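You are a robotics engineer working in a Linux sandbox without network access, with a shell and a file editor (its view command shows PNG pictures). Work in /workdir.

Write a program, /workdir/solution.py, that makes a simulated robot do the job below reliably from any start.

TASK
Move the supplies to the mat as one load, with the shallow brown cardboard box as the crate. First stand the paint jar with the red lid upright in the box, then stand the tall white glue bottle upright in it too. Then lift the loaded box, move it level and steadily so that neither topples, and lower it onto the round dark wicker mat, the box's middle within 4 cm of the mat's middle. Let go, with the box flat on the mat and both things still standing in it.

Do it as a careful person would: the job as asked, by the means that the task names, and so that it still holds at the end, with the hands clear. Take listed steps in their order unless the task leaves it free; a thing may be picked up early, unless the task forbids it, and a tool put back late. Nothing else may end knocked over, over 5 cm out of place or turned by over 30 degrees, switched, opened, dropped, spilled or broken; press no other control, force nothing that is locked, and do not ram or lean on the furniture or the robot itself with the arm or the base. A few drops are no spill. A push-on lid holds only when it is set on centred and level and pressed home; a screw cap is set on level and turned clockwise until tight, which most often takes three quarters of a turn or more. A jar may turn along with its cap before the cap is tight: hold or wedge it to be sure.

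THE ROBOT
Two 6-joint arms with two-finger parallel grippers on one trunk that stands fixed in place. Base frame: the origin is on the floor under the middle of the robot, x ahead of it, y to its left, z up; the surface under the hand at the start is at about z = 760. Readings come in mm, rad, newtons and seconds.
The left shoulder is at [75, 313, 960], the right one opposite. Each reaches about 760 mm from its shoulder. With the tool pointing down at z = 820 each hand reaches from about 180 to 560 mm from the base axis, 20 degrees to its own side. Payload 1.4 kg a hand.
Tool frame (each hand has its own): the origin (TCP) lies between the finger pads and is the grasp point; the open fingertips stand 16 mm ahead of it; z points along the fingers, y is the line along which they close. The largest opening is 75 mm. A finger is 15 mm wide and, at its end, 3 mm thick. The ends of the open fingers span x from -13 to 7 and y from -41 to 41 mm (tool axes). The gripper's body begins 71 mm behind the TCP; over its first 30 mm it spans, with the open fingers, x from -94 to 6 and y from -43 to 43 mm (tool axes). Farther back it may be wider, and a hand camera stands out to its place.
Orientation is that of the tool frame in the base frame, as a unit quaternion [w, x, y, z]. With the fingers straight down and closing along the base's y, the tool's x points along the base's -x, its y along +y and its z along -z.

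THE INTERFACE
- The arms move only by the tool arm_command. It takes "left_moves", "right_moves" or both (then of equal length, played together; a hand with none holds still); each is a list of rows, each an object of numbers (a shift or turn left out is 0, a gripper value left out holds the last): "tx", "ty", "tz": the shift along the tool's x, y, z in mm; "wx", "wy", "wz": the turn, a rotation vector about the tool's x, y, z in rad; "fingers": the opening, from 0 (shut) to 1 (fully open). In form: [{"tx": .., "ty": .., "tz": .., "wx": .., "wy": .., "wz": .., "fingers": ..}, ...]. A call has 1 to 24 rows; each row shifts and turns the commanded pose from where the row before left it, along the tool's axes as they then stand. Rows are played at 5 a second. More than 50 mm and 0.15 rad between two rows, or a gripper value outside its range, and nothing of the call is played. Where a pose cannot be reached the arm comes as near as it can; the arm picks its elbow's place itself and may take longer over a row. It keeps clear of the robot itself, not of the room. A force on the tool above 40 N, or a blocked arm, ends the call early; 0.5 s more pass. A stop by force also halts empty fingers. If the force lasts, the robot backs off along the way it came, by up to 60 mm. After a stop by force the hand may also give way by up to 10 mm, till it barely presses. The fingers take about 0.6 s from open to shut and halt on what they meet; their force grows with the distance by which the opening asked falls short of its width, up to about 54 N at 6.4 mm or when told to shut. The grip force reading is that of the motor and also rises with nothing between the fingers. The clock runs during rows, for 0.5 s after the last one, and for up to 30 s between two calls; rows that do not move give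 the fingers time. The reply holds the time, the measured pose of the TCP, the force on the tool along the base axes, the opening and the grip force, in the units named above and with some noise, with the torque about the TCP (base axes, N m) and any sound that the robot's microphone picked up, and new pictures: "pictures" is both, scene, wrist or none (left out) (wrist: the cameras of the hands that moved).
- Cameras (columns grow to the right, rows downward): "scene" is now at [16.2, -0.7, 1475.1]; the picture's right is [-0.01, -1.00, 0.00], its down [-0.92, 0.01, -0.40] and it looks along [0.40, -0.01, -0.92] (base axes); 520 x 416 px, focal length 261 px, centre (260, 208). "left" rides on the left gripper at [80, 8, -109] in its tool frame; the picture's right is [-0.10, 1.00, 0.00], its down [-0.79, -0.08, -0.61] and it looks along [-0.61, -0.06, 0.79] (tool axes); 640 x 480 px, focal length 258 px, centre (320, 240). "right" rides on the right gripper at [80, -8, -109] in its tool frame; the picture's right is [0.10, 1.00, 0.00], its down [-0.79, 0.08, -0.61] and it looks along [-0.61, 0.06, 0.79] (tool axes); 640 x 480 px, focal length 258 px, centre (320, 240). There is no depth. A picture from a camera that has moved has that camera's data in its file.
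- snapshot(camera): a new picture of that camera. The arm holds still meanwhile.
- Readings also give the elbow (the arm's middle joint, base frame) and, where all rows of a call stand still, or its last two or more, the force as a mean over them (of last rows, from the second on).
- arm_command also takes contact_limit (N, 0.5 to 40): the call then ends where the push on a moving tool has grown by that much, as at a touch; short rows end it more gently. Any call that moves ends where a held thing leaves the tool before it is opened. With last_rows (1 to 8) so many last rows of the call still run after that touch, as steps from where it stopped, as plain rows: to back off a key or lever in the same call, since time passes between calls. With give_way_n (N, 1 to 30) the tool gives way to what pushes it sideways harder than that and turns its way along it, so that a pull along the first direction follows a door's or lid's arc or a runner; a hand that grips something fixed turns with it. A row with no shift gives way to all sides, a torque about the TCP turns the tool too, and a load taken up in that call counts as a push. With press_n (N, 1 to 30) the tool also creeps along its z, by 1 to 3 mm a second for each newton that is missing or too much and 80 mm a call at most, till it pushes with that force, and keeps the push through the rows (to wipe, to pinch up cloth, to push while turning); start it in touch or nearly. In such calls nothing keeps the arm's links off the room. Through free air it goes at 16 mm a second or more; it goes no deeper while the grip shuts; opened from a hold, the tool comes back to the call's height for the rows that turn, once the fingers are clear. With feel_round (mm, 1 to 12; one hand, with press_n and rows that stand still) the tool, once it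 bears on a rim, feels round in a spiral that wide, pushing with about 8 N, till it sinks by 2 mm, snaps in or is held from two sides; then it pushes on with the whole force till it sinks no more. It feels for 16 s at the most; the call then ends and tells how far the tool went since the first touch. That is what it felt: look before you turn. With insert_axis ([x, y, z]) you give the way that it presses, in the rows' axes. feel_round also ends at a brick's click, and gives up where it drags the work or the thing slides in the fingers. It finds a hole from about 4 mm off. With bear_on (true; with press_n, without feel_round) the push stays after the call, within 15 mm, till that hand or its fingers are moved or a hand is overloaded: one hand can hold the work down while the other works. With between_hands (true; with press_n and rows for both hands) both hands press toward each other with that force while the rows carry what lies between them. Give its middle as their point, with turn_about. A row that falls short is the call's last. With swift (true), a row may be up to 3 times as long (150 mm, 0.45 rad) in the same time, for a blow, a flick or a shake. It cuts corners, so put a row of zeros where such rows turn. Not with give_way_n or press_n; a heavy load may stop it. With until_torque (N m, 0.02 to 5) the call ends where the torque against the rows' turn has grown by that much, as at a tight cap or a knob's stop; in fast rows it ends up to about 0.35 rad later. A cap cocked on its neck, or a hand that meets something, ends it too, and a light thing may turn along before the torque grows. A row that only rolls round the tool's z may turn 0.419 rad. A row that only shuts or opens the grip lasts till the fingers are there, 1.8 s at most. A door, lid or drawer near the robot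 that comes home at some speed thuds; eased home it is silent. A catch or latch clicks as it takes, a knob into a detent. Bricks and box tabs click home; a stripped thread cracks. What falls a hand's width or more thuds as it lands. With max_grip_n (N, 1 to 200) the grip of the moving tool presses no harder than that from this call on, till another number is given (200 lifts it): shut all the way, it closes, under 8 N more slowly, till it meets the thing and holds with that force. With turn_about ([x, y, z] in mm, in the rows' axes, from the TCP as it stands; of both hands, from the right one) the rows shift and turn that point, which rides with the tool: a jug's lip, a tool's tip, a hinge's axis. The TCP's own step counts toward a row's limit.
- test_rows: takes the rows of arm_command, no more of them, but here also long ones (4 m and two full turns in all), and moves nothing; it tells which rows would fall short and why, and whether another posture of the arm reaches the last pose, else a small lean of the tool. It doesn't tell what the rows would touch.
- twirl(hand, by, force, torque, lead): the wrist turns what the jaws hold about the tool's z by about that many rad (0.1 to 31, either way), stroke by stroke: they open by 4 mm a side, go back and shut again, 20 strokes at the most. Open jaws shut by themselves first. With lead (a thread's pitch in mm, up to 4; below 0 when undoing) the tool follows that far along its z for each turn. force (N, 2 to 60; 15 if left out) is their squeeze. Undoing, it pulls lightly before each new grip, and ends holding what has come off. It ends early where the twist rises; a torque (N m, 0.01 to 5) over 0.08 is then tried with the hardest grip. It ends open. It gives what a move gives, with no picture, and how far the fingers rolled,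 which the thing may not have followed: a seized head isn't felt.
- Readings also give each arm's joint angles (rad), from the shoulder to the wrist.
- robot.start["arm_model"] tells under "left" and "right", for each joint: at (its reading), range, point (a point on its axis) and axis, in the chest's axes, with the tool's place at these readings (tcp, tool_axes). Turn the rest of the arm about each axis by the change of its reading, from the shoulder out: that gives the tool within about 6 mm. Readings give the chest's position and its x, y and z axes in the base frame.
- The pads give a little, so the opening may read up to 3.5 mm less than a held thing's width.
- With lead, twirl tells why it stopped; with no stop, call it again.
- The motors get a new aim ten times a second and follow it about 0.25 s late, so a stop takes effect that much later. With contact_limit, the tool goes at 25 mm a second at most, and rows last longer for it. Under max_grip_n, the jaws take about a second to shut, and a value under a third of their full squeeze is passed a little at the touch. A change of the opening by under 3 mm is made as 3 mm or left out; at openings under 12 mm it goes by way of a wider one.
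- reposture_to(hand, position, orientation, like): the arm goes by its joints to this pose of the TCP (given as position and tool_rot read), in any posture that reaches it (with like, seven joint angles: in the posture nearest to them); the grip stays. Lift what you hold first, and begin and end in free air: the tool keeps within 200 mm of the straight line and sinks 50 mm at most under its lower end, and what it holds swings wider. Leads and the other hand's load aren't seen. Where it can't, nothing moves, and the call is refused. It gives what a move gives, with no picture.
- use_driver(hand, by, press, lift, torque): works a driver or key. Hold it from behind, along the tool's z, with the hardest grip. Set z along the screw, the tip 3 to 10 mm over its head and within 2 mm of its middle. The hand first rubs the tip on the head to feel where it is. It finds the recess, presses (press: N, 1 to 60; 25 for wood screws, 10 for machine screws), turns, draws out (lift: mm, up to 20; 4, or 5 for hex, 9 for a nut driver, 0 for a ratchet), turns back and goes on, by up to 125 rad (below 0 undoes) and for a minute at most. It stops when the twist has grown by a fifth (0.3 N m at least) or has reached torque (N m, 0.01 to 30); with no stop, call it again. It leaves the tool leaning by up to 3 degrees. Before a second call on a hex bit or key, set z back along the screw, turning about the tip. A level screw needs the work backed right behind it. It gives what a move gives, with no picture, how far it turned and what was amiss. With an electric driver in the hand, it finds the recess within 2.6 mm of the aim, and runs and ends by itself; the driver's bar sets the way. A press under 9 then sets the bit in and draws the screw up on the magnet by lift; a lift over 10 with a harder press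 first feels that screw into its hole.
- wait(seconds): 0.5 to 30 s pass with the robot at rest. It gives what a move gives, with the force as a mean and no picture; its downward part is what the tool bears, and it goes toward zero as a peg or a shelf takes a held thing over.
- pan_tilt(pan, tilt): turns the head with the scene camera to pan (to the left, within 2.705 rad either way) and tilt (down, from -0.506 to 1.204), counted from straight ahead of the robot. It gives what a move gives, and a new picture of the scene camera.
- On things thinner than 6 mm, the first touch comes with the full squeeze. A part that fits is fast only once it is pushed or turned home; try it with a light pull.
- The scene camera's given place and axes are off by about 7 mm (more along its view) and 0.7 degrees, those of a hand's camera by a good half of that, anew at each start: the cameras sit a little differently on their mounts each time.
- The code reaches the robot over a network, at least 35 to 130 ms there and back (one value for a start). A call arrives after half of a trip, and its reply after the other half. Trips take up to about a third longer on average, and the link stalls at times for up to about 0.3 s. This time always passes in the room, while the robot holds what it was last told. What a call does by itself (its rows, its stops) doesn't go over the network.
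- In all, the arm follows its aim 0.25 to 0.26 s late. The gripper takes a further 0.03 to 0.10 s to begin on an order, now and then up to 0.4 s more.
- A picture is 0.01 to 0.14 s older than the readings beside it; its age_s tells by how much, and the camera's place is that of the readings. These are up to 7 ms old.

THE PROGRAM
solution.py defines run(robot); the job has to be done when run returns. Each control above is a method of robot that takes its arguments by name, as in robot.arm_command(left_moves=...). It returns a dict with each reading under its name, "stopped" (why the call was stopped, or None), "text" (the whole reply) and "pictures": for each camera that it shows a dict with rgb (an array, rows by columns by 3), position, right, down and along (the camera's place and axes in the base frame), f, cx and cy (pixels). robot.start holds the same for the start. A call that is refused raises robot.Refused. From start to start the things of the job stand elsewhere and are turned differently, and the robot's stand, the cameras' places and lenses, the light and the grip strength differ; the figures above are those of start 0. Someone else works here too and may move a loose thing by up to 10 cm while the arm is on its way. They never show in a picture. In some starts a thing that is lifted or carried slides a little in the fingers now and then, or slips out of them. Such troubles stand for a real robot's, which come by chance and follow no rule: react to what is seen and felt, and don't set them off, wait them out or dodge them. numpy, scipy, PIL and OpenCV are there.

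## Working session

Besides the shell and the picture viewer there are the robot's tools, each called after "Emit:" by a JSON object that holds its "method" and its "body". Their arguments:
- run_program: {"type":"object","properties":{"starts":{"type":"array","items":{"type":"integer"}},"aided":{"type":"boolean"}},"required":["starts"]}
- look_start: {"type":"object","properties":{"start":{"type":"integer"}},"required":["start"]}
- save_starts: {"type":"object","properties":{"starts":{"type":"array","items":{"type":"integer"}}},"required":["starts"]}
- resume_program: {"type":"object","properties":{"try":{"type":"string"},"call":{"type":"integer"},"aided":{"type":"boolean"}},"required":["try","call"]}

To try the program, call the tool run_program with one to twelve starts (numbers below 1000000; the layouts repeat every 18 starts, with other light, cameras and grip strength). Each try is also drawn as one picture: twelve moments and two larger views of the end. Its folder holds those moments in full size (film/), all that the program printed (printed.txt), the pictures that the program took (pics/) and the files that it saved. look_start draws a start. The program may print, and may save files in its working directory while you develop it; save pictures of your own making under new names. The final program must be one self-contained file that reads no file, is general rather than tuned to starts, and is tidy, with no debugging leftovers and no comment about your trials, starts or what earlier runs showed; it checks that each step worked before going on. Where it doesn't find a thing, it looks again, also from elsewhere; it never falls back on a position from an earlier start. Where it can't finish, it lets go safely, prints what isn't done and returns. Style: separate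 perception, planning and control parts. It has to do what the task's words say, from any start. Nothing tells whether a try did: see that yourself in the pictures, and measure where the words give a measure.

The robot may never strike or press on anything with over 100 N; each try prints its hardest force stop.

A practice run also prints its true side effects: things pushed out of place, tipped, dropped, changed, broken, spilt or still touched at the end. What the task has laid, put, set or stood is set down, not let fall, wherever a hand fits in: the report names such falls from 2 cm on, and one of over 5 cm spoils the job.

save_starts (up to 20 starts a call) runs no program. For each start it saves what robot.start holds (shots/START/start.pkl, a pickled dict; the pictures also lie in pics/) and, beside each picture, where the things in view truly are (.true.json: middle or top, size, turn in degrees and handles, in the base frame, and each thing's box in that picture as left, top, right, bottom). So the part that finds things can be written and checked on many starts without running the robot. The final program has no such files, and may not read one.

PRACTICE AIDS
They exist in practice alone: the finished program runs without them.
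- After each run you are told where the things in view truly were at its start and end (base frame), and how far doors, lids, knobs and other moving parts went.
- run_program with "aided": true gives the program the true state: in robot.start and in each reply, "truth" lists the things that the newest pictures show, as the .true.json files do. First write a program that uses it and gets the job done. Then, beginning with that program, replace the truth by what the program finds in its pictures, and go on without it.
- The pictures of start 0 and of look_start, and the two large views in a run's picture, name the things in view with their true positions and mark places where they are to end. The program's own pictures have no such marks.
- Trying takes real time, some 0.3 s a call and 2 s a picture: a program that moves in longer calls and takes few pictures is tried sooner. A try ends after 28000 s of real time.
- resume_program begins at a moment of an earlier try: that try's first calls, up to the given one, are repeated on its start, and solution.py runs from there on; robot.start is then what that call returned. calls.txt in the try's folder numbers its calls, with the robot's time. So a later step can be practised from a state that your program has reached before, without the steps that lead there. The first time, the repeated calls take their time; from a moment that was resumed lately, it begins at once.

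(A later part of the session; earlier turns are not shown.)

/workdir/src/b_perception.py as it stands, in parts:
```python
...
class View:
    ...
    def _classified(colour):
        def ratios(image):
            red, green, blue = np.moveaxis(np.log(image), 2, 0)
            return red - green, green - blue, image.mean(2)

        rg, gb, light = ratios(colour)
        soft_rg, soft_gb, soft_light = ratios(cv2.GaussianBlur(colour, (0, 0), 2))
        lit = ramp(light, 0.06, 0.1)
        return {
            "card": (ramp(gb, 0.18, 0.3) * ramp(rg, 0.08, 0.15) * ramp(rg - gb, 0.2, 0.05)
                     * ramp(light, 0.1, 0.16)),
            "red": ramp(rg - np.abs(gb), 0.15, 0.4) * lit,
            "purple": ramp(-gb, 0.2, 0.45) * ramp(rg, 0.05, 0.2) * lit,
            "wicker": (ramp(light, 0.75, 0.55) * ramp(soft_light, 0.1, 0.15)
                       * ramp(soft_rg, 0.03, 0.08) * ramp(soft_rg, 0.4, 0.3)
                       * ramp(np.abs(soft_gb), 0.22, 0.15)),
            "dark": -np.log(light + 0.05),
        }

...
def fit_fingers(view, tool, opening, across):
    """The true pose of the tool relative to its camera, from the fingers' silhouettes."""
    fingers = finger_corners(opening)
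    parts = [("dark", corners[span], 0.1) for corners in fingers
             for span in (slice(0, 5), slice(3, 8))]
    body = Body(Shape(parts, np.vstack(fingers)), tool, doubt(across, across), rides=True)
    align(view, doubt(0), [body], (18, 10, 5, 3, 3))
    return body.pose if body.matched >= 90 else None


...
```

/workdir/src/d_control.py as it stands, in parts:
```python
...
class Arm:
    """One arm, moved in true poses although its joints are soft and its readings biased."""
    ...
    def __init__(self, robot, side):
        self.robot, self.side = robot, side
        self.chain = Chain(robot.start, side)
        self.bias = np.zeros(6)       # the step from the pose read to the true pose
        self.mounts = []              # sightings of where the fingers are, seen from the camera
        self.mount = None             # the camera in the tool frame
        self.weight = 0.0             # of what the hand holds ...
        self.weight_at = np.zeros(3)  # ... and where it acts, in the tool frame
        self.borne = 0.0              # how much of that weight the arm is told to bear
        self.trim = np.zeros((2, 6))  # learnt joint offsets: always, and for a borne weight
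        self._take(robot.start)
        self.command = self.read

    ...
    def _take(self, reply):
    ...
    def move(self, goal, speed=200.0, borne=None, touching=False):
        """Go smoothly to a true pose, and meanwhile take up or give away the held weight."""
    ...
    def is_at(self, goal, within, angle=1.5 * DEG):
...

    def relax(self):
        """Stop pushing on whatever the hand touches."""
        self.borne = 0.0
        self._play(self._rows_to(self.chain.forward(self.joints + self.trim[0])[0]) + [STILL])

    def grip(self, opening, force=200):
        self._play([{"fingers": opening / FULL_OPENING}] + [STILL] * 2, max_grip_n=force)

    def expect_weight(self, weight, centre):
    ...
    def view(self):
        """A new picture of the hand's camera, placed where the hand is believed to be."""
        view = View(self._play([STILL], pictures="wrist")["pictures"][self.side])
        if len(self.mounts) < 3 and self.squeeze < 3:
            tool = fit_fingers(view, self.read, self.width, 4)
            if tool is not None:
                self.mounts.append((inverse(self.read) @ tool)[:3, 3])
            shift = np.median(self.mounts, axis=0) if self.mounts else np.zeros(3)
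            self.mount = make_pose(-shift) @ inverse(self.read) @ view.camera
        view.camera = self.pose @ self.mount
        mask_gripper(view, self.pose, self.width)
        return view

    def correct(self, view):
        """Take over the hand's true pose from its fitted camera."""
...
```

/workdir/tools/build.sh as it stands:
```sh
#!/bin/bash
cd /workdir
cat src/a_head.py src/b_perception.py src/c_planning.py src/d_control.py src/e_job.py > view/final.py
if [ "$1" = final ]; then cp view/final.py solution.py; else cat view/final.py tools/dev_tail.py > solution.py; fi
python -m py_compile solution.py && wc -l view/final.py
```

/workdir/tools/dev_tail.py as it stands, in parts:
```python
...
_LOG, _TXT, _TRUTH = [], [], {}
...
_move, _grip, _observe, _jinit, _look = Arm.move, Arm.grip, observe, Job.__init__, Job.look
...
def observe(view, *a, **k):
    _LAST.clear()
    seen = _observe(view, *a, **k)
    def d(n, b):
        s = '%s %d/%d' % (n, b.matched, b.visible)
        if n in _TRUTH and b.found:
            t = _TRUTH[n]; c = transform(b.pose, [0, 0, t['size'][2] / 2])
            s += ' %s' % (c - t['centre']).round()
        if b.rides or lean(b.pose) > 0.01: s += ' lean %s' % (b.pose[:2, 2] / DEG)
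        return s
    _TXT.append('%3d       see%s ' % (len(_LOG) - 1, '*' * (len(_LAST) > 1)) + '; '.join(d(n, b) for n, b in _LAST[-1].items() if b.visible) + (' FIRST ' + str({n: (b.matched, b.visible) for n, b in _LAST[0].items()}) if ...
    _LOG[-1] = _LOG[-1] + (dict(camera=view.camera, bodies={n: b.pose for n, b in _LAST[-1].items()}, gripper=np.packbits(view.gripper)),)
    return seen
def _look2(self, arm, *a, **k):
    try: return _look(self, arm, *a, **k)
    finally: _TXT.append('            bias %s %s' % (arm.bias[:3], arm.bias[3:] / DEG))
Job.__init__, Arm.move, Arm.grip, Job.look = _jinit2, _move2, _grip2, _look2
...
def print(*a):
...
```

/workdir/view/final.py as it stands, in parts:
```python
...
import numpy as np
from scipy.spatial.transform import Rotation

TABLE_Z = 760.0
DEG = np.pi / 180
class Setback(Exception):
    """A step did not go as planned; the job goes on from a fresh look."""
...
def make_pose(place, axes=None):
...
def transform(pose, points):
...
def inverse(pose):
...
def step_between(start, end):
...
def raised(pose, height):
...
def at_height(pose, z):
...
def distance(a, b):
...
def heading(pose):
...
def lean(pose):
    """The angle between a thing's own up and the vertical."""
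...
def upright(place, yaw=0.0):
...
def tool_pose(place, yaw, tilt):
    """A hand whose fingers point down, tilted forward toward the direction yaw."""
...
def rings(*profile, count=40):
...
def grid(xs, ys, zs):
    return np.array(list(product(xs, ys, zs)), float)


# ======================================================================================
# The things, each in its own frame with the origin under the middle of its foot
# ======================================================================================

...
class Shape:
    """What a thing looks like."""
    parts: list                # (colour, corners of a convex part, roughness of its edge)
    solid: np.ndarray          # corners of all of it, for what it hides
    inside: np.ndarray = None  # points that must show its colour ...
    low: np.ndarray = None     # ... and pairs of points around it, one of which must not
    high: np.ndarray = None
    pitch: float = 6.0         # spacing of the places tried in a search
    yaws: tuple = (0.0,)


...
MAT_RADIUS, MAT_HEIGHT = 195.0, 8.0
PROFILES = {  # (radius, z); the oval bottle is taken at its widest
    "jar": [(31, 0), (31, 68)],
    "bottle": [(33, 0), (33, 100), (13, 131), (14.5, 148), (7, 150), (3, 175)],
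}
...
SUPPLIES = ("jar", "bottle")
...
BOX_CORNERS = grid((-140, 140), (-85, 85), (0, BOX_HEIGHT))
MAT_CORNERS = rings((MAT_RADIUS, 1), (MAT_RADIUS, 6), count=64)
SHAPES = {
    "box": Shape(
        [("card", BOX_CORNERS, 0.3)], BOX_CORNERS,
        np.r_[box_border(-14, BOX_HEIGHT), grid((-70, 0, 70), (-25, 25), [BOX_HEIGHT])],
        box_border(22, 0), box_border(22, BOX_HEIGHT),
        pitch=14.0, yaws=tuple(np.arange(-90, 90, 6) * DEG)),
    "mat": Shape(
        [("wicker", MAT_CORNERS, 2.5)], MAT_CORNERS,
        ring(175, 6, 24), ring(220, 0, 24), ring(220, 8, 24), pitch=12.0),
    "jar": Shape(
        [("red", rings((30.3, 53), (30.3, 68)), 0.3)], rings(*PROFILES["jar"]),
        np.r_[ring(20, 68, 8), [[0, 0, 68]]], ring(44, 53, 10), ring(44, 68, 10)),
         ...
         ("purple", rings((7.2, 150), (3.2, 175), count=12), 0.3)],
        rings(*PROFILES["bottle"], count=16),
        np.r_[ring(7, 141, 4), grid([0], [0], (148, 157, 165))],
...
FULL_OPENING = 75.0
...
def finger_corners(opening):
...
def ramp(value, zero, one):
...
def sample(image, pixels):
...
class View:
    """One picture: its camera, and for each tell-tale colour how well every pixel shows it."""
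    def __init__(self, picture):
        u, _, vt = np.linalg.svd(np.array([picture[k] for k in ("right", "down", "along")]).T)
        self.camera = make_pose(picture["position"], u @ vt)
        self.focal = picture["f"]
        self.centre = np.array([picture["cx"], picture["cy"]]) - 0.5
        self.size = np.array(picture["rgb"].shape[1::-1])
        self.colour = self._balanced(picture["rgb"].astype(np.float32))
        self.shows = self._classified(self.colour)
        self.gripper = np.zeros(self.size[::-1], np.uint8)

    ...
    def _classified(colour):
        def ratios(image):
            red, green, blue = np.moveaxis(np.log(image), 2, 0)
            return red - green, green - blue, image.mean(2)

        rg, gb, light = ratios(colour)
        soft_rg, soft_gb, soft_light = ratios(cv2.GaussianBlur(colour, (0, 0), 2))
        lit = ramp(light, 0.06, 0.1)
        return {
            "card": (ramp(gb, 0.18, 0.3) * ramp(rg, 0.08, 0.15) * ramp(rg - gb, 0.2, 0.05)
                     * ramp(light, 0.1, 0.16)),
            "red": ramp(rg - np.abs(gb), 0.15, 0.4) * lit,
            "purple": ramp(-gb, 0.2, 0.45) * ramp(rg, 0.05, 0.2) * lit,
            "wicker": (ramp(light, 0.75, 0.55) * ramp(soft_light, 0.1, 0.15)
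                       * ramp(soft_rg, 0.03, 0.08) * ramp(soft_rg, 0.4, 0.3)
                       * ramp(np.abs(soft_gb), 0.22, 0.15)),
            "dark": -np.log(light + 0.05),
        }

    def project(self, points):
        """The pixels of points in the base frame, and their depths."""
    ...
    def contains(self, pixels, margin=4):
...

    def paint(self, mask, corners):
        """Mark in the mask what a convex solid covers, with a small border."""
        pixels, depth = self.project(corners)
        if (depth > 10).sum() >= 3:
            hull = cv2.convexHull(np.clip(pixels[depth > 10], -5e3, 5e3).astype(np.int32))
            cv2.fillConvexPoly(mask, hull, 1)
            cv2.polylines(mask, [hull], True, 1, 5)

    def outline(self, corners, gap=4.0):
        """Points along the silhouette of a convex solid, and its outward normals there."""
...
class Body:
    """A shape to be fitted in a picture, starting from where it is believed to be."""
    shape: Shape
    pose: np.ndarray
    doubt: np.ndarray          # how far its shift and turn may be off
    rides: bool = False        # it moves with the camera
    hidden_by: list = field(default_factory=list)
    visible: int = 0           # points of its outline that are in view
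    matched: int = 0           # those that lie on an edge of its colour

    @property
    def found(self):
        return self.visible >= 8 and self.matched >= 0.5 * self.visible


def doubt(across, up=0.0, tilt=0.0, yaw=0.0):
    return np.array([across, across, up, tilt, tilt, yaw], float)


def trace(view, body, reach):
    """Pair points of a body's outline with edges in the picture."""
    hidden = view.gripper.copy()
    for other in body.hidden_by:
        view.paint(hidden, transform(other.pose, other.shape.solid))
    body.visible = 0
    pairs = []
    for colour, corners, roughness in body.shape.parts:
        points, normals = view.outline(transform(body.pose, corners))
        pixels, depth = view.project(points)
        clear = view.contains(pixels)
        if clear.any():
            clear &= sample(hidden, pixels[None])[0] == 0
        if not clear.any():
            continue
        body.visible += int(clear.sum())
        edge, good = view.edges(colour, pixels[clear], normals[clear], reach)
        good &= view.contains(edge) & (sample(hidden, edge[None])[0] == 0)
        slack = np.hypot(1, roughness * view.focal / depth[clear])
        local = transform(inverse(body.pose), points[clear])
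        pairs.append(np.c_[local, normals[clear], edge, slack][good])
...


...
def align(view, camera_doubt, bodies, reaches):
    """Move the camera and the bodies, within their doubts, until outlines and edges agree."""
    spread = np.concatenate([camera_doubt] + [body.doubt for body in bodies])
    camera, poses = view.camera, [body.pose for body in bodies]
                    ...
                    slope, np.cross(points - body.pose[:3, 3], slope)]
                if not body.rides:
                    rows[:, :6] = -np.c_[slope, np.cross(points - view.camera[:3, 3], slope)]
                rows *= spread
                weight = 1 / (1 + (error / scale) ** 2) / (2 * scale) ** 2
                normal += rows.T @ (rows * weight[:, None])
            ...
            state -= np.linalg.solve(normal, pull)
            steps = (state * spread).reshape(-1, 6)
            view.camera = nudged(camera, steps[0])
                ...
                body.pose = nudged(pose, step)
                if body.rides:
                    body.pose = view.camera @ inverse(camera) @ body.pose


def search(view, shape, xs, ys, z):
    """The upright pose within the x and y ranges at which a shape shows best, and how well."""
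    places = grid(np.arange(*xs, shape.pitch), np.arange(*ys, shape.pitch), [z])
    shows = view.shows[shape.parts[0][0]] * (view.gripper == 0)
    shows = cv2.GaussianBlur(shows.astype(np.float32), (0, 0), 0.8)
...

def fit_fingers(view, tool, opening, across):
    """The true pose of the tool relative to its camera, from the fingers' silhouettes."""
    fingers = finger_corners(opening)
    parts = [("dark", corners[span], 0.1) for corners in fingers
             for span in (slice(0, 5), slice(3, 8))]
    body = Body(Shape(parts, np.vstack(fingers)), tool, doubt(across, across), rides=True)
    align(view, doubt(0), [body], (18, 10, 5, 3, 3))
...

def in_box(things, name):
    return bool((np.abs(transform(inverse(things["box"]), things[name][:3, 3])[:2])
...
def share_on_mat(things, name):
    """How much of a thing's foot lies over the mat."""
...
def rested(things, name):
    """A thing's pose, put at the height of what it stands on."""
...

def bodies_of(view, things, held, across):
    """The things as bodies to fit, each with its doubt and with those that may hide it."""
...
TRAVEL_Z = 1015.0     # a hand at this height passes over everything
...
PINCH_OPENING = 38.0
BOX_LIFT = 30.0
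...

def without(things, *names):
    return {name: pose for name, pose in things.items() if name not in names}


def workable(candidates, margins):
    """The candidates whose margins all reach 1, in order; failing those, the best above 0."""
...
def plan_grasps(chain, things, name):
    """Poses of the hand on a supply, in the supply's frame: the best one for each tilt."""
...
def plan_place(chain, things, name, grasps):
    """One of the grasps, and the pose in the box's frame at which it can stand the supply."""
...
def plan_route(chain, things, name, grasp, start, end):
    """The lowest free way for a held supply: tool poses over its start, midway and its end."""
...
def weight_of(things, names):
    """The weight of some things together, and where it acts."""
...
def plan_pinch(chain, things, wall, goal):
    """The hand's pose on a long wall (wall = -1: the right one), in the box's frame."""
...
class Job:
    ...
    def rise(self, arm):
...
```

View /workdir/view/a.png

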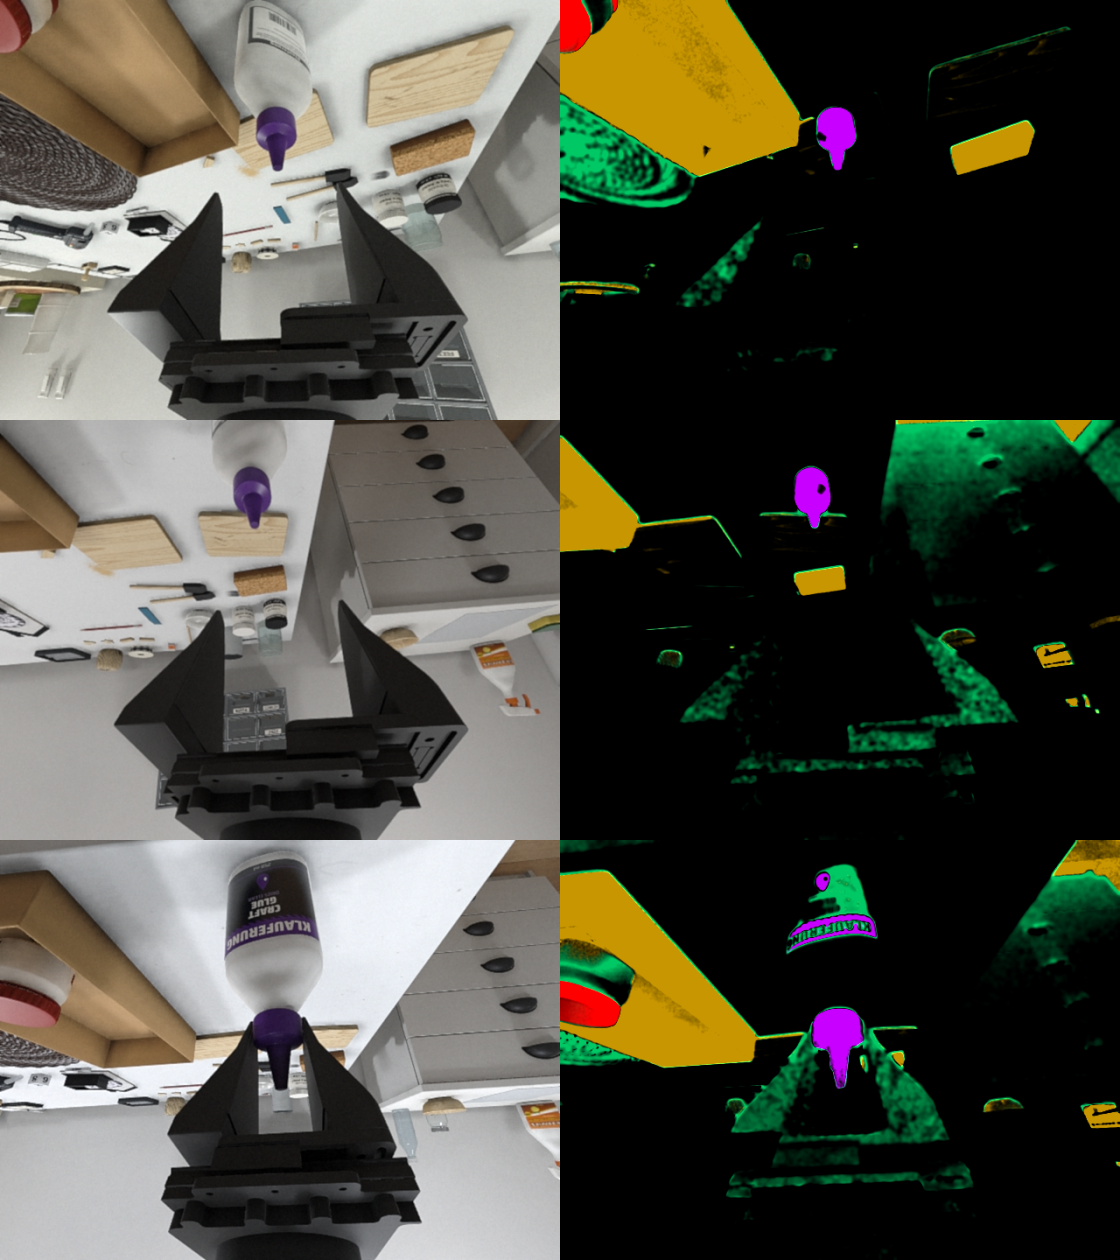

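```bash
cd /workdir; python - <<'E'
p='src/a_head.py'; s=open(p).read()
s=s.replace('''    solid: np.ndarray          # corners of all of it, for what it hides
    inside: np.ndarray = None  # points that must show its colour ...
''','''    solid: np.ndarray = None   # corners of all of it, for what it hides
    colour: str = None         # the colour by which a search knows it
    inside: np.ndarray = None  # points that must show that colour ...
''')
s=s.replace('[("card", BOX_CORNERS, 0.3)], BOX_CORNERS,','[("card", BOX_CORNERS, 0.3)], BOX_CORNERS, "card",')
s=s.replace('[("wicker", MAT_CORNERS, 2.5)], MAT_CORNERS,','[("dim", MAT_CORNERS, 2.5)], MAT_CORNERS, "wicker",')
s=s.replace('''0.3)], rings(*PROFILES["jar"]),''','''0.3)], rings(*PROFILES["jar"]), "red",''')
s=s.replace('''rings(*PROFILES["bottle"], count=16),''','''rings(*PROFILES["bottle"], count=16), "purple",''')
open(p,'w').write(s)

p='src/b_perception.py'; s=open(p).read()
s=s.replace('self.gripper = np.zeros(self.size[::-1], np.uint8)','self.blocked = np.zeros(self.size[::-1], np.uint8)  # by the hand or what it holds')
s=s.replace('view.gripper','view.blocked')
s=s.replace('''            "dark": -np.log''','''            "dim": ramp(light, 0.65, 0.48) * ramp(np.abs(soft_gb), 0.22, 0.15),
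            "dark": -np.log''')
s=s.replace('''    def paint(self, mask, corners):
        """Mark in the mask what a convex solid covers, with a small border."""''','''    def paint(self, mask, corners, border=5):
        """Mark in the mask what a convex solid covers."""''')
s=s.replace('''np.clip(pixels[depth > 10], -5e3, 5e3).astype(np.int32))''','''np.rint(pixels[depth > 10].clip(-5e3, 5e3)).astype(np.int32))''')
s=s.replace('cv2.polylines(mask, [hull], True, 1, 5)','cv2.polylines(mask, [hull], True, 1, border)')
s=s.replace('''    rides: bool = False        # it moves with the camera
''','')
s=s.replace('    return np.array([across, across, up, tilt, tilt, yaw], float)','    return np.diag(np.array([across, across, up, tilt, tilt, yaw], float))')
s=s.replace('''        points, normals = view.outline(transform(body.pose, corners))
        pixels, depth = view.project(points)
        clear = view.contains(pixels)
        if clear.any():
            clear &= sample(hidden, pixels[None])[0] == 0
''','''        covered = hidden.copy()
        for other_colour, other, _ in body.shape.parts:
            if other_colour == colour and other is not corners:
                view.paint(covered, transform(body.pose, other), border=1)
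        points, normals = view.outline(transform(body.pose, corners))
        pixels, depth = view.project(points)
        clear = view.contains(pixels)
        if clear.any():
            clear &= sample(covered, (pixels + normals)[None])[0] == 0
''')
s=s.replace('''    spread = np.concatenate([camera_doubt] + [body.doubt for body in bodies])''','''    spread = block_diag(camera_doubt, *(body.doubt for body in bodies))''')
s=s.replace('''                if not body.rides:
                    rows[:, :6] = -np.c_[slope, np.cross(points - view.camera[:3, 3], slope)]
                rows *= spread
''','''                rows[:, :6] = -np.c_[slope, np.cross(points - view.camera[:3, 3], slope)]
                rows = rows @ spread
''')
s=s.replace('steps = (state * spread).reshape(-1, 6)','steps = (spread @ state).reshape(-1, 6)')
s=s.replace('''                if body.rides:
                    body.pose = view.camera @ inverse(camera) @ body.pose
''','')
s=s.replace('view.shows[shape.parts[0][0]]','view.shows[shape.colour]')
s=s.replace('''Body(Shape(parts, np.vstack(fingers)), tool, doubt(across, across), rides=True)''','''Body(Shape(parts), tool, doubt(4, 4))''')
s=s.replace('def fit_fingers(view, tool, opening, across):','def fit_fingers(view, tool, opening):')
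s=s.replace('''    fingers = finger_corners(opening)
    parts = [("dark", corners[span], 0.1) for corners in fingers
''','''    parts = [("dark", corners[span], 0.1) for corners in finger_corners(opening)
''')
s=s.replace('''def in_box(things, name):''','''def fit_load(view, tool, held):
    """How the held things have slid between the pads, as a pose in the tool frame, or None."""
    parts = [(colour, transform(pose, corners), roughness)
             for name, pose in held.items() for colour, corners, roughness in SHAPES[name].parts]
    play = np.diag([4, 1, 5, 0.3 * DEG, 2 * DEG, 0.3 * DEG])
    for reaches in ((8, 5, 3, 3), (40, 28, 18, 10, 5, 3)):
        body = Body(Shape(parts), tool, block_diag(tool[:3, :3], tool[:3, :3]) @ play)
        align(view, doubt(0), [body], reaches)
        if body.found:
            return inverse(tool) @ body.pose
    return None


def in_box(things, name):''')
i=s.index('def bodies_of')
s=s[:i]+'''def bodies_of(view, things, across):
    """The things as bodies to fit, each with its doubt and with those that may hide it."""
    bodies = {}
    for name, pose in things.items():
        unsure = doubt(across, yaw=2 * DEG * (name == "box"))
        if 0 < share_on_mat(things, name) < 1 or lean(pose) > 0.5 * DEG:
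            unsure += doubt(0, 3, 2 * DEG)
        bodies[name] = Body(SHAPES[name], pose, unsure)

    def rank(name):
        away = np.linalg.norm((things[name] - view.camera)[:2, 3])
        return {"mat": 2, "box": 1}.get(name, 0), away

    for name, body in bodies.items():
        body.hidden_by = [bodies[other] for other in things if rank(other) < rank(name)]
    return bodies


def seek(view, things, name, span=None):
    """Search a picture for one thing, around its last place or all over the table."""
    xs, ys, z = (150, 760), (-620, 640), TABLE_Z
    if span:
        x, y, z = things[name][:3, 3]
        xs, ys = (x - span, x + span), (y - span, y + span)
    pose, score = search(view, SHAPES[name], xs, ys, z)
    partly_seen = span and name not in SUPPLIES
    if score < (0.15 if partly_seen else 0.5):
        return None
    things = {**things, name: pose}
    things[name] = rested(things, name)
    body = bodies_of(view, things, 12)[name]
    align(view, doubt(0), [body], (14, 8, 5, 3))
    sure = body.matched >= max(50, 0.75 * body.visible) if partly_seen else body.found
    return body.pose if sure else None


def fit_things(view, camera_doubt, things, rough=False):
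    """Fit the camera and the things to a picture; a rough camera goes by the big things first."""
    bodies = bodies_of(view, things, 4)
    if rough:
        align(view, camera_doubt, list(without(bodies, *SUPPLIES).values()), (36, 24, 12, 6))
    align(view, camera_doubt, list(bodies.values()), (14, 8, 5, 3, 3))
    return bodies


def observe(view, camera_doubt, things, rough=False):
    """The things that a picture shows, at their places; one that has moved is sought anew."""
    camera = view.camera
    bodies = fit_things(view, camera_doubt, things, rough)
    strays = [name for name, body in bodies.items() if body.visible >= 8 and not body.found]
    if strays:
        view.camera = camera
        steady = without(things, *strays)
        fit_things(view, camera_doubt, steady, rough)
        for name in strays:
            pose = seek(view, things, name, span=130)
            if pose is not None:
                steady[name] = pose
        bodies = fit_things(view, camera_doubt, steady)
    return {name: body.pose for name, body in bodies.items() if body.found}
'''
s=s.replace("return self.visible >= 8 and self.matched >= 0.5 * self.visible","return self.visible >= 6 and self.matched >= 0.55 * self.visible")
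open(p,'w').write(s)

p='src/a_head.py'; s=open(p).read()
s=s.replace('from scipy.spatial','from scipy.linalg import block_diag\nfrom scipy.spatial')
s=s.replace('''    return np.array(list(product(xs, ys, zs)), float)
''','''    return np.array(list(product(xs, ys, zs)), float)


def without(things, *names):
    return {name: value for name, value in things.items() if name not in names}
''')
open(p,'w').write(s)
p='src/c_planning.py'; s=open(p).read()
s=s.replace('''def without(things, *names):
    return {name: pose for name, pose in things.items() if name not in names}


''','')
open(p,'w').write(s)
p='src/d_control.py'; s=open(p).read()
s=s.replace('fit_fingers(view, self.read, self.width, 4)','fit_fingers(view, self.read, self.width)')
s=s.replace('''    def grip(self, opening''','''    def wait(self, seconds):
        self._take(self.robot.wait(seconds=seconds))

    def grip(self, opening''')
open(p,'w').write(s)
E
cat > src/e_job.py <<'E'


# ======================================================================================
# The job
# ======================================================================================

HEAD_POSES = ((0.0, 1.0), (0.2, 1.15), (-0.2, 0.85))
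PARKS = {"left": tool_pose((200, 600, TRAVEL_Z), 60 * DEG, 30 * DEG),
         "right": tool_pose((200, -580, TRAVEL_Z), -60 * DEG, 30 * DEG)}
GRIPS = {"jar": (55, 65, 40), "bottle": (25, 33, 40), "box": (1, 5, 200)}  # widths, force


class Job:
    def __init__(self, robot):
        self.robot = robot
        self.arms = {side: Arm(robot, side) for side in ("left", "right")}
        self.arm = self.arms["left"]  # the one at work
        self.things = {}
        self.held = {}       # what moves with that hand, in its tool frame; the gripped one first
        self.origin = None   # where that was taken from

    # ---- seeing ----

    def survey(self):
        """Take the arms out of the way and find the four things afresh."""
        for side, arm in self.arms.items():
            if distance(arm.pose, PARKS[side]) > 50:
                arm.rise()
                arm.move(PARKS[side])
        for pan, tilt in HEAD_POSES:
            view = View(self.robot.pan_tilt(pan=pan, tilt=tilt)["pictures"]["scene"])
            self.things = {}
            self.seek_missing(view)
            self.things.update(observe(view, doubt(7, 9, 0.7 * DEG, 0.7 * DEG), self.things))
            if len(self.things) == len(SHAPES):
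                return
        raise Setback("not in sight: " + ", ".join(without(SHAPES, *self.things)))

    def seek_missing(self, view):
        for name in ("mat", "box") + SUPPLIES:
            if name not in self.things:
                pose = seek(view, self.things, name)
                if pose is not None:
                    self.things[name] = pose

    def look(self, *needed, rough=False):
        """Bring the things and the hand's true pose up to date; tell if any has been moved."""
        view = self.arm.view()
        if self.held:
            self.follow_load(view)
        unsure = doubt(12, 12, 4 * DEG, 4 * DEG) if rough else doubt(4, 2, DEG, DEG)
        seen = observe(view, unsure, without(self.things, *self.held), rough)
        for name in needed:
            if name not in seen:
                raise Setback(f"the {self.arm.side} hand does not see the {name}")
        if seen:
            self.arm.correct(view)
        moved = any(distance(self.things[name], seen[name]) > 15 for name in seen)
        self.things.update(seen)
        self.things.update({name: self.arm.pose @ pose for name, pose in self.held.items()})
        return moved

    def follow_load(self, view):
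        """Note how the load now sits in the fingers, and mask it in the picture."""
        slide = fit_load(view, self.arm.pose, self.held)
        if slide is None:
            raise Setback(f"the {self.gripped} has shifted in the fingers")
        step = step_between(np.eye(4), slide)
        if np.linalg.norm(step[:3]) > 2.5 or np.linalg.norm(step[3:]) > 2 * DEG:
            self.held = {name: slide @ pose for name, pose in self.held.items()}
        for name, pose in self.held.items():
            view.paint(view.blocked, transform(self.arm.pose @ pose, SHAPES[name].solid))

    def overlook(self, name):
        """Look at the box and another thing together, from behind and above."""
        middle = (self.things["box"][:3, 3] + self.things[name][:3, 3]) / 2
        self.arm.move(tool_pose((max(middle[0] - 130, 270), middle[1], TRAVEL_Z), 0, 20 * DEG))
        self.look("box", rough=True)

    # ---- handling ----

    @property
    def gripped(self):
        return next(iter(self.held))

    def reach_for(self, name, grasp):
        """Come down on a thing stage by stage; False if something was moved meanwhile."""
        top = SHAPES[name].solid[:, 2].max() - grasp[2, 3]
        self.arm.move(at_height(self.things[name] @ grasp, TRAVEL_Z))
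        if self.look(name):
            return False
        for height, within in ((top + 35, 5.0), (0, 3.0)):
            for _ in range(3):
                self.arm.move(raised(self.things[name] @ grasp, height), 120 if height else 60)
                if self.look(name):
                    self.arm.rise()
                    return False
                if self.arm.is_at(raised(self.things[name] @ grasp, height), within):
                    break
        return True

    def seize(self, *names):
        """Shut the fingers on the first of some things that are lifted together."""
        self.origin = self.things[names[0]]
        self.held = {name: inverse(self.arm.pose) @ self.things[name] for name in names}
        self.arm.grip(0, GRIPS[self.gripped][2])
        self.check_hold()
        self.look()
        self.arm.expect_weight(*weight_of(self.things, names))

    def check_hold(self):
        narrowest, widest, _ = GRIPS[self.gripped]
        if not (narrowest < self.arm.width < widest and self.arm.squeeze > 15):
            raise Setback(f"the {self.gripped} is not firmly in the fingers")

    def bring(self, pose, speed, **options):
        """Move the gripped thing to a pose."""
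        self.arm.move(pose @ inverse(self.held[self.gripped]), speed, **options)
        self.check_hold()

    def set_down(self, pose):
        """Lower the gripped thing until what is under it bears it, and let go."""
        self.bring(raised(pose, 10), 70)
        self.bring(raised(pose, -2), 40, borne=0, touching=True)
        self.arm.touch_down()
        self.open_up()

    def open_up(self):
        self.arm.relax()
        self.arm.grip(PINCH_OPENING if "box" in self.held else FULL_OPENING)
        self.held = {}
        self.arm.move(raised(self.arm.pose, 60), 80)

    def let_go(self):
        """After a setback, put down whatever is still in the fingers."""
        if not self.held:
            return
        self.arm.wait(1.0)
        if self.arm.width > 1 and self.arm.squeeze > 15:
            if self.gripped in SUPPLIES and self.arm.borne:
                grasp = inverse(self.held[self.gripped])
                for tool in plan_route(self.arm.chain, self.things, self.gripped, grasp,
                                       self.arm.pose @ inverse(grasp), self.origin) or ():
                    self.arm.move(tool, 110)
                self.arm.move(raised(self.origin, 30) @ grasp, 70)
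            self.arm.touch_down()
        self.open_up()

    # ---- steps ----

    def stow(self, name):
        """Stand a supply in the box."""
        self.arm = self.arms["left"]
        chain = self.arm.chain
        self.arm.grip(FULL_OPENING)
        self.overlook(name)
        for _ in range(4):
            plan = plan_place(chain, self.things, name, plan_grasps(chain, self.things, name))
            if plan is None:
                raise Setback(f"no way to bring the {name} to the box")
            if self.reach_for(name, plan[0]):
                break
        else:
            raise Setback(f"the {name} does not stay put")
        self.seize(name)
        self.bring(raised(self.origin, 15), 50, borne=1)
        for _ in range(4):
            grasp = inverse(self.held[name])
            plan = plan_place(chain, self.things, name, [grasp])
            route = plan and plan_route(chain, self.things, name, grasp, self.arm.pose
                                        @ self.held[name], self.things["box"] @ plan[1])
            if not route:
                raise Setback(f"no free way for the {name}")
            for tool in route:
                self.bring(tool @ inverse(grasp), 110)
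                if self.look():
                    break
            else:
                break
        self.set_down(self.things["box"] @ plan[1])

    def goal_of_box(self):
        return upright(self.things["mat"][:3, 3] + [0, 0, MAT_HEIGHT], heading(self.things["box"]))

    def carry(self):
        """Lift the loaded box and set it down on the mat."""
        self.arm = self.arms["right"]
        self.arm.grip(FULL_OPENING)
        self.overlook("mat")
        self.arm.grip(PINCH_OPENING)
        for _ in range(4):
            pinch = plan_pinch(self.arm.chain, self.things, -1, self.goal_of_box())
            if pinch is None:
                raise Setback("no way to take hold of the box")
            if self.reach_for("box", pinch):
                break
        else:
            raise Setback("the box does not stay put")
        self.seize("box", *SUPPLIES)
        yaw, spot = heading(self.origin), self.origin[:3, 3].copy()
        self.bring(upright(spot + [0, 0, 10], yaw), 40, borne=1, touching=True)
        spot[2] = TABLE_Z + BOX_LIFT
        for _ in range(14):
            self.bring(upright(spot, yaw), 50)
            self.look()
            way = np.r_[self.things["mat"][:2, 3] - spot[:2], 0]
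            if np.linalg.norm(way) < 6:
                break
            if self.arm.is_at(upright(spot, yaw) @ inverse(self.held["box"]), 8, 2 * DEG):
                spot += way / np.ceil(np.linalg.norm(way) / 80)
        self.set_down(upright([*spot[:2], TABLE_Z + MAT_HEIGHT], yaw))

    def left_to_do(self):
        steps = [name for name in SUPPLIES if not in_box(self.things, name)]
        if distance(self.things["box"], self.goal_of_box()) > 25:
            steps.append("box")
        return steps


def run(robot):
    job = Job(robot)
    for _ in range(8):
        try:
            job.let_go()
            job.survey()
            steps = job.left_to_do()
            if not steps:
                print("done")
                return
            job.carry() if steps[0] == "box" else job.stow(steps[0])
        except Setback as setback:
            print("setback:", str(setback)[:80])
    print("not done")
E
python - <<'E'
p='/workdir/src/d_control.py'; s=open(p).read()
s=s.replace('''    def relax(self):''','''    def rise(self):
        if self.pose[2, 3] < TRAVEL_Z - 10:
            self.move(at_height(self.pose, TRAVEL_Z))

    def touch_down(self):
        """Sink in small steps, bearing no weight, until the hand no longer follows."""
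        for _ in range(12):
            before = self.pose[2, 3]
            self.move(raised(self.pose, -6), 30, borne=0, touching=True)
            if before - self.pose[2, 3] < 2:
                break

    def relax(self):''')
open(p,'w').write(s)
p='/workdir/tools/dev_tail.py'; s=open(p).read()
s=s.replace("if b.rides or lean(b.pose) > 0.01","if lean(b.pose) > 0.01")
s=s.replace("np.packbits(view.gripper)","np.packbits(view.blocked)")
s=s.replace('''def _look2(self, arm, *a, **k):
    try: return _look(self, arm, *a, **k)
    finally: _TXT.append('            bias %s %s' % (arm.bias[:3], arm.bias[3:] / DEG))''','''def _look2(self, *a, **k):
    try: return _look(self, *a, **k)
    finally:
        if self.held:
            n = self.gripped; p = self.things[n]; t = _TRUTH.get(n)
            _TXT.append('          held %s lean %s' % ((transform(p, [0, 0, t['size'][2] / 2]) - t['centre']).round() if t else '', p[:2, 2] / DEG))
            if len(_LOG[-1]) > 4: _LOG[-1][4]['bodies'].update({n: self.things[n] for n in self.held})
        _TXT.append('            bias %s %s' % (self.arm.bias[:3], self.arm.bias[3:] / DEG))
_fit_load = fit_load
def fit_load(view, tool, held):
    r = _fit_load(view, tool, held)
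    _TXT.append('          slide None' if r is None else '          slide %s %s' % (r[:3, 3], step_between(np.eye(4), r)[3:] / DEG))
    return r''')
open(p,'w').write(s)
E
tools/build.sh
cat > tools/t_surv.py <<'E'
import sys,pickle,glob,time
exec(open('view/final.py').read())
np.set_printoptions(precision=1,suppress=True,linewidth=180,sign=' ')
for f in sorted(glob.glob('runs/00[67]*/log.pkl')):
    L=pickle.load(open(f,'rb')); out=''
    for e in L:
        if e[0]=='pan_tilt':
            v=View(e[2]['pictures']['scene']); th={}
            for n in ('mat','box')+SUPPLIES:
                p=seek(v,th,n)
                if p is not None: th[n]=p
            B=fit_things(v,doubt(7,9,.7*DEG,.7*DEG),th)
            out+=' | '+' '.join(f'{n[:3]} {b.matched}/{b.visible}' for n,b in B.items())
    print(f[5:15],out)
    # fingers
    for side in('left','right'):
        X=[]
        for e in L:
            r=e[2]
            if side in r.get('pictures',{}) and r[side+'_gripper_force']<3:
                q=r[side+'_tool_rot']; T=make_pose(r[side+'_position'],Rotation.from_quat(q,scalar_first=True).as_matrix())
                p=fit_fingers(View(r['pictures'][side]),T,r[side+'_width'])
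                X.append((inverse(T)@p)[:3,3] if p is not None else [np.nan]*3)
        X=np.array(X); print('    ',side,'med',np.nanmedian(X,0),'sd',np.nanstd(X,0),'fails',np.isnan(X[:,0]).sum(),'of',len(X))
E
python tools/t_surv.py
```

```text
1095 view/final.py
006_start2  | mat 68/68 box 53/55 jar 13/13 bot 7/9 | mat 68/68 box 54/55 jar 12/13 bot 7/9 | mat 68/68 box 50/53 jar 13/13 bot 5/8 | mat 72/72 box 53/55 jar 13/13 | mat 54/56 box 52/53 jar 13/13 bot 9/9
     left med [ 0.4 -2.3  1.4] sd [ 0.2  0.2  0.1] fails 0 of 9
     right med [ 2.6  0.3 -1.7] sd [ 0.2  0.2  0.3] fails 0 of 7
007_start0  | mat 87/88 box 59/75 jar 16/16 bot 7/9 | mat 86/88 box 58/75 jar 18/18 bot 8/10 | mat 86/88 box 57/75 jar 18/18 bot 10/10 | mat 71/72 box 65/66 jar 17/17 bot 8/11
     left med [ 2.3  2.4  3.2] sd [ 0.1  0.1  0.1] fails 0 of 10
     right med [-0.6  1.4  1.6] sd [ 0.8  0.4  1.5] fails 0 of 9
007_start1  | mat 77/77 box 62/63 jar 14/14 bot 11/11 | mat 77/77 box 62/63 jar 15/15 bot 11/11 | mat 77/77 box 59/60 jar 14/15 bot 6/9 | mat 83/83 box 61/61 jar 14/15 bot 10/10 | mat 61/62 box 56/59 jar 14/15 bot 7/9
     left med [ 3.7  0.1 -1.9] sd [ 0.2  0.1  0.2] fails 0 of 9
     right med [ 0.5 -0.7  0.3] sd [ 1.1  0.2  1.6] fails 0 of 9
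007_start3  | mat 71/71 box 56/58 jar 14/14 bot 8/9 | mat 71/71 box 55/58 jar 12/14 bot 8/9 | mat 71/71 box 54/57 jar 12/14 bot 7/8 | mat 58/58 box 54/54 jar 13/13 bot 9/9
     left med [ 5.5  1.6 -5.4] sd [ 0.3  0.1  0.6] fails 0 of 11
     right med [ 3.2 -0.1 -2.7] sd [ 0.3  0.1  0.5] fails 0 of 8
007_start4  | mat 87/87 box 67/70 jar 18/18 bot 10/11 | mat 87/87 box 68/70 jar 17/17 bot 9/10 | mat 87/87 box 64/68 jar 16/17 bot 9/11 | mat 70/71 box 62/67 jar 15/17 bot 8/11
     left med [-0.7 -0.9 -2.4] sd [ 0.2  0.2  0.2] fails 0 of 13
     right med [ 2.8 -3.7  4.6] sd [ 0.7  0.1  1.1] fails 1 of 7
007_start5  | mat 75/75 box 60/61 jar 15/15 bot 7/9 | mat 75/75 box 60/61 jar 14/14 bot 7/9 | mat 75/75 box 60/61 jar 14/14 bot 7/9 | mat 75/75 box 57/58 jar 12/14 bot 7/9 | mat 61/61 box 54/55 jar 14/14 bot 7/9
     left med [ 3.8 -2.2  1.2] sd [ 0.2  0.2  0.2] fails 0 of 15
     right med [ 0.4  1.1 -5.5] sd [ 0.2  0.2  0.2] fails 2 of 8
007_start6  | mat 69/69 box 53/56 jar 13/13 bot 7/8 | mat 69/69 box 53/56 jar 13/13 bot 7/8 | mat 69/69 box 54/56 jar 13/13 bot 7/8 | mat 69/69 box 51/54 jar 13/13 bot 6/8 | mat 55/56 box 51/53 jar 12/13 bot 7/9
     left med [-0.6 -1.  -4.5] sd [ 0.2  0.1  0.3] fails 0 of 16
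     right med [ 1.1 -2.4 -2. ] sd [ 0.5  0.2  1.2] fails 0 of 9
```

```bash
cd /workdir; cat > tools/zoom.py <<'E'
import sys,pickle,glob
exec(open('view/final.py').read())
from PIL import Image
tiles=[]
for f in sorted(glob.glob('runs/00[67]*/log.pkl')):
    L=pickle.load(open(f,'rb'))
    for e in [e for e in L if e[0]=='pan_tilt'][1:4]:
        pic=e[2]['pictures']['scene']; v=View(pic)
        p,sc=search(v,SHAPES['bottle'],(150,760),(-620,640),760)
        c=v.project(transform(p,[0,0,120]))[0].astype(int)
        cr=lambda im: cv2.resize(im[c[1]-25:c[1]+25,c[0]-16:c[0]+16],None,fx=3,fy=3,interpolation=cv2.INTER_NEAREST)
        t=np.hstack([cr(pic['rgb']),cr((v.shows['purple'][...,None]*[255,255,255]).astype(np.uint8))]).copy()
        cv2.putText(t,'%.2f'%sc,(100,14),0,.5,(255,255,0),1); tiles.append(t)
while len(tiles)%6: tiles.append(tiles[0]*0)
Image.fromarray(np.vstack([np.hstack(tiles[i:i+6]) for i in range(0,len(tiles),6)])).save('view/a.png')
E
python tools/zoom.py
```

```text
(no output)
```

View /workdir/view/a.png

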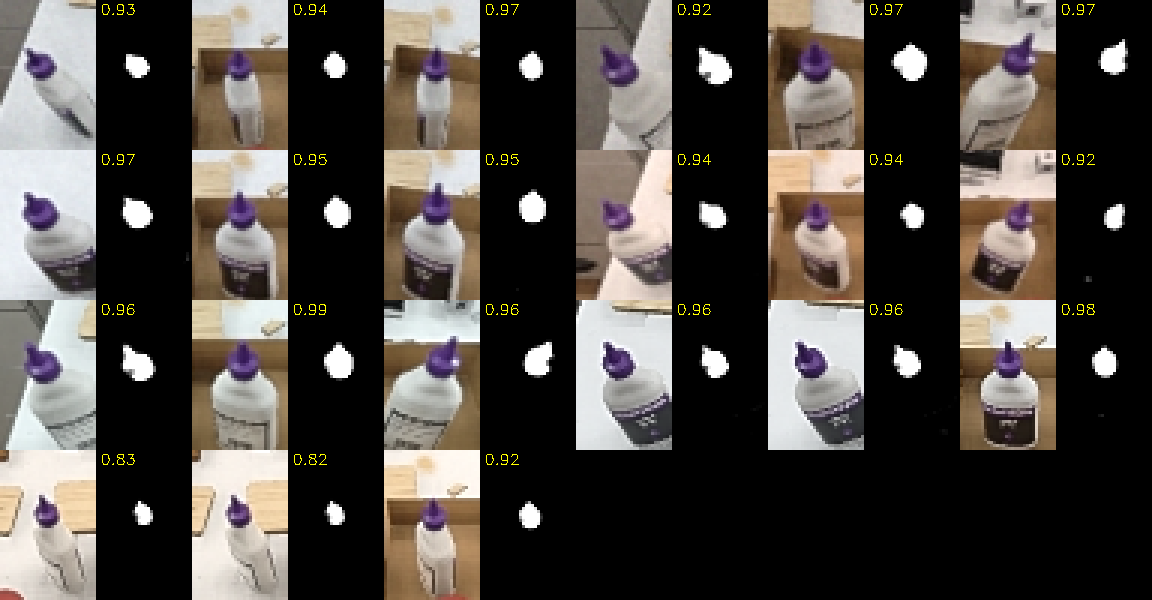

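```bash
cd /workdir; python - <<'E'
p='src/b_perception.py'; s=open(p).read()
s=s.replace('ramp(-gb, 0.2, 0.45) * ramp(rg, 0.05, 0.2) * lit','ramp(-gb, 0.14, 0.35) * ramp(rg, 0.04, 0.15) * lit')
s=s.replace("return self.visible >= 6 and self.matched >= 0.55 * self.visible","return self.matched >= max(4, 0.6 * self.visible - 2)")
s=s.replace('''    """The true pose of the tool relative to its camera, from the fingers' silhouettes."""''','''    """The tool's pose as its camera sees the fingers, and how many points bear that out."""''')
s=s.replace("    return body.pose if body.matched >= 90 else None","    return (body.pose, body.matched) if body.found else (tool, 0)")
open(p,'w').write(s)
p='src/d_control.py'; s=open(p).read()
s=s.replace('''        self.mounts = []              # sightings of where the fingers are, seen from the camera
        self.mount = None             # the camera in the tool frame
''','''        self.mount = None             # the camera in the tool frame ...
        self.mount_proof = -1         # ... and how many points of the fingers bore that out
''')
i=s.index('        if len(self.mounts) < 3'); j=s.index('        view.camera = self.pose @ self.mount')
s=s[:i]+'''        if self.squeeze < 10:
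            tool, proof = fit_fingers(view, self.read, self.width)
            if proof > self.mount_proof + 10:
                self.mount, self.mount_proof = inverse(tool) @ view.camera, proof
'''+s[j:]
s=s.replace("self.mount_proof = -1         #","self.mount_proof = -np.inf    #")
open(p,'w').write(s)
E
tools/build.sh; sed -i 's/p=fit_fingers(View(r\[.pictures.\]\[side\]),T,r\[side+._width.\])/p,m=fit_fingers(View(r["pictures"][side]),T,r[side+"_width"]); M.append(m); p=p if m else None/; s/        X=\[\]/        X=[];M=[]/; s/.of.,len(X))/"of",len(X),M, X[np.argmax(M)])/' tools/t_surv.py; python tools/t_surv.py | grep -v left | cut -c1-200
```

```text
1093 view/final.py
006_start2  | mat 68/68 box 53/55 jar 13/13 bot 7/9 | mat 68/68 box 54/55 jar 12/13 bot 7/9 | mat 68/68 box 50/53 jar 13/13 bot 6/8 | mat 72/72 box 52/53 jar 13/13 bot 5/8 | mat 54/56 box 51/53 jar 13
     right med [ nan  nan  nan] sd [ nan  nan  nan] fails 7 of 7 [0, 0, 0, 0, 0, 0, 0] [ nan  nan  nan]
007_start0  | mat 86/88 box 59/75 jar 16/16 bot 7/9 | mat 86/88 box 59/75 jar 18/18 bot 7/9 | mat 86/88 box 57/75 jar 18/18 bot 10/11 | mat 71/72 box 65/66 jar 17/17 bot 8/11
     right med [ nan  nan  nan] sd [ nan  nan  nan] fails 9 of 9 [0, 0, 0, 0, 0, 0, 0, 0, 0] [ nan  nan  nan]
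007_start1  | mat 77/77 box 62/63 jar 14/14 bot 11/11 | mat 77/77 box 62/63 jar 15/15 bot 11/11 | mat 77/77 box 59/60 jar 14/15 bot 7/9 | mat 83/83 box 61/61 jar 14/15 bot 10/10 | mat 61/62 box 57/59 
     right med [ nan  nan  nan] sd [ nan  nan  nan] fails 9 of 9 [0, 0, 0, 0, 0, 0, 0, 0, 0] [ nan  nan  nan]
007_start3  | mat 71/71 box 56/58 jar 14/14 bot 9/9 | mat 71/71 box 55/58 jar 12/14 bot 9/9 | mat 71/71 box 54/57 jar 12/14 bot 7/8 | mat 58/58 box 54/55 jar 13/13 bot 9/9
     right med [ nan  nan  nan] sd [ nan  nan  nan] fails 8 of 8 [0, 0, 0, 0, 0, 0, 0, 0] [ nan  nan  nan]
007_start4  | mat 87/87 box 67/70 jar 18/18 bot 10/11 | mat 87/87 box 68/70 jar 17/17 bot 11/11 | mat 87/87 box 64/68 jar 16/17 bot 9/11 | mat 70/71 box 62/67 jar 15/17 bot 9/11
     right med [ nan  nan  nan] sd [ nan  nan  nan] fails 7 of 7 [0, 0, 0, 0, 0, 0, 0] [ nan  nan  nan]
007_start5  | mat 75/75 box 60/61 jar 15/15 bot 9/9 | mat 75/75 box 60/61 jar 14/14 bot 9/9 | mat 75/75 box 60/61 jar 14/14 bot 10/10 | mat 75/75 box 57/58 jar 12/14 bot 8/9 | mat 61/61 box 54/55 jar 
     right med [ nan  nan  nan] sd [ nan  nan  nan] fails 8 of 8 [0, 0, 0, 0, 0, 0, 0, 0] [ nan  nan  nan]
007_start6  | mat 69/69 box 53/56 jar 13/13 bot 7/8 | mat 69/69 box 53/56 jar 13/13 bot 7/8 | mat 69/69 box 54/56 jar 13/13 bot 7/8 | mat 69/69 box 51/54 jar 13/13 bot 6/8 | mat 55/56 box 51/53 jar 12
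     right med [ nan  nan  nan] sd [ nan  nan  nan] fails 9 of 9 [0, 0, 0, 0, 0, 0, 0, 0, 0] [ nan  nan  nan]/workdir/tools/t_surv.py:24: RuntimeWarning: All-NaN slice encountered
  X=np.array(X); print('    ',side,'med',np.nanmedian(X,0),'sd',np.nanstd(X,0),'fails',np.isnan(X[:,0]).sum(),"of",len(X),M, X[np.argmax(M)])
numpy/lib/_nanfunctions_impl.py:2015: RuntimeWarning: Degrees of freedom <= 0 for slice.
  var = nanvar(a, axis=axis, dtype=dtype, out=out, ddof=ddof,
```

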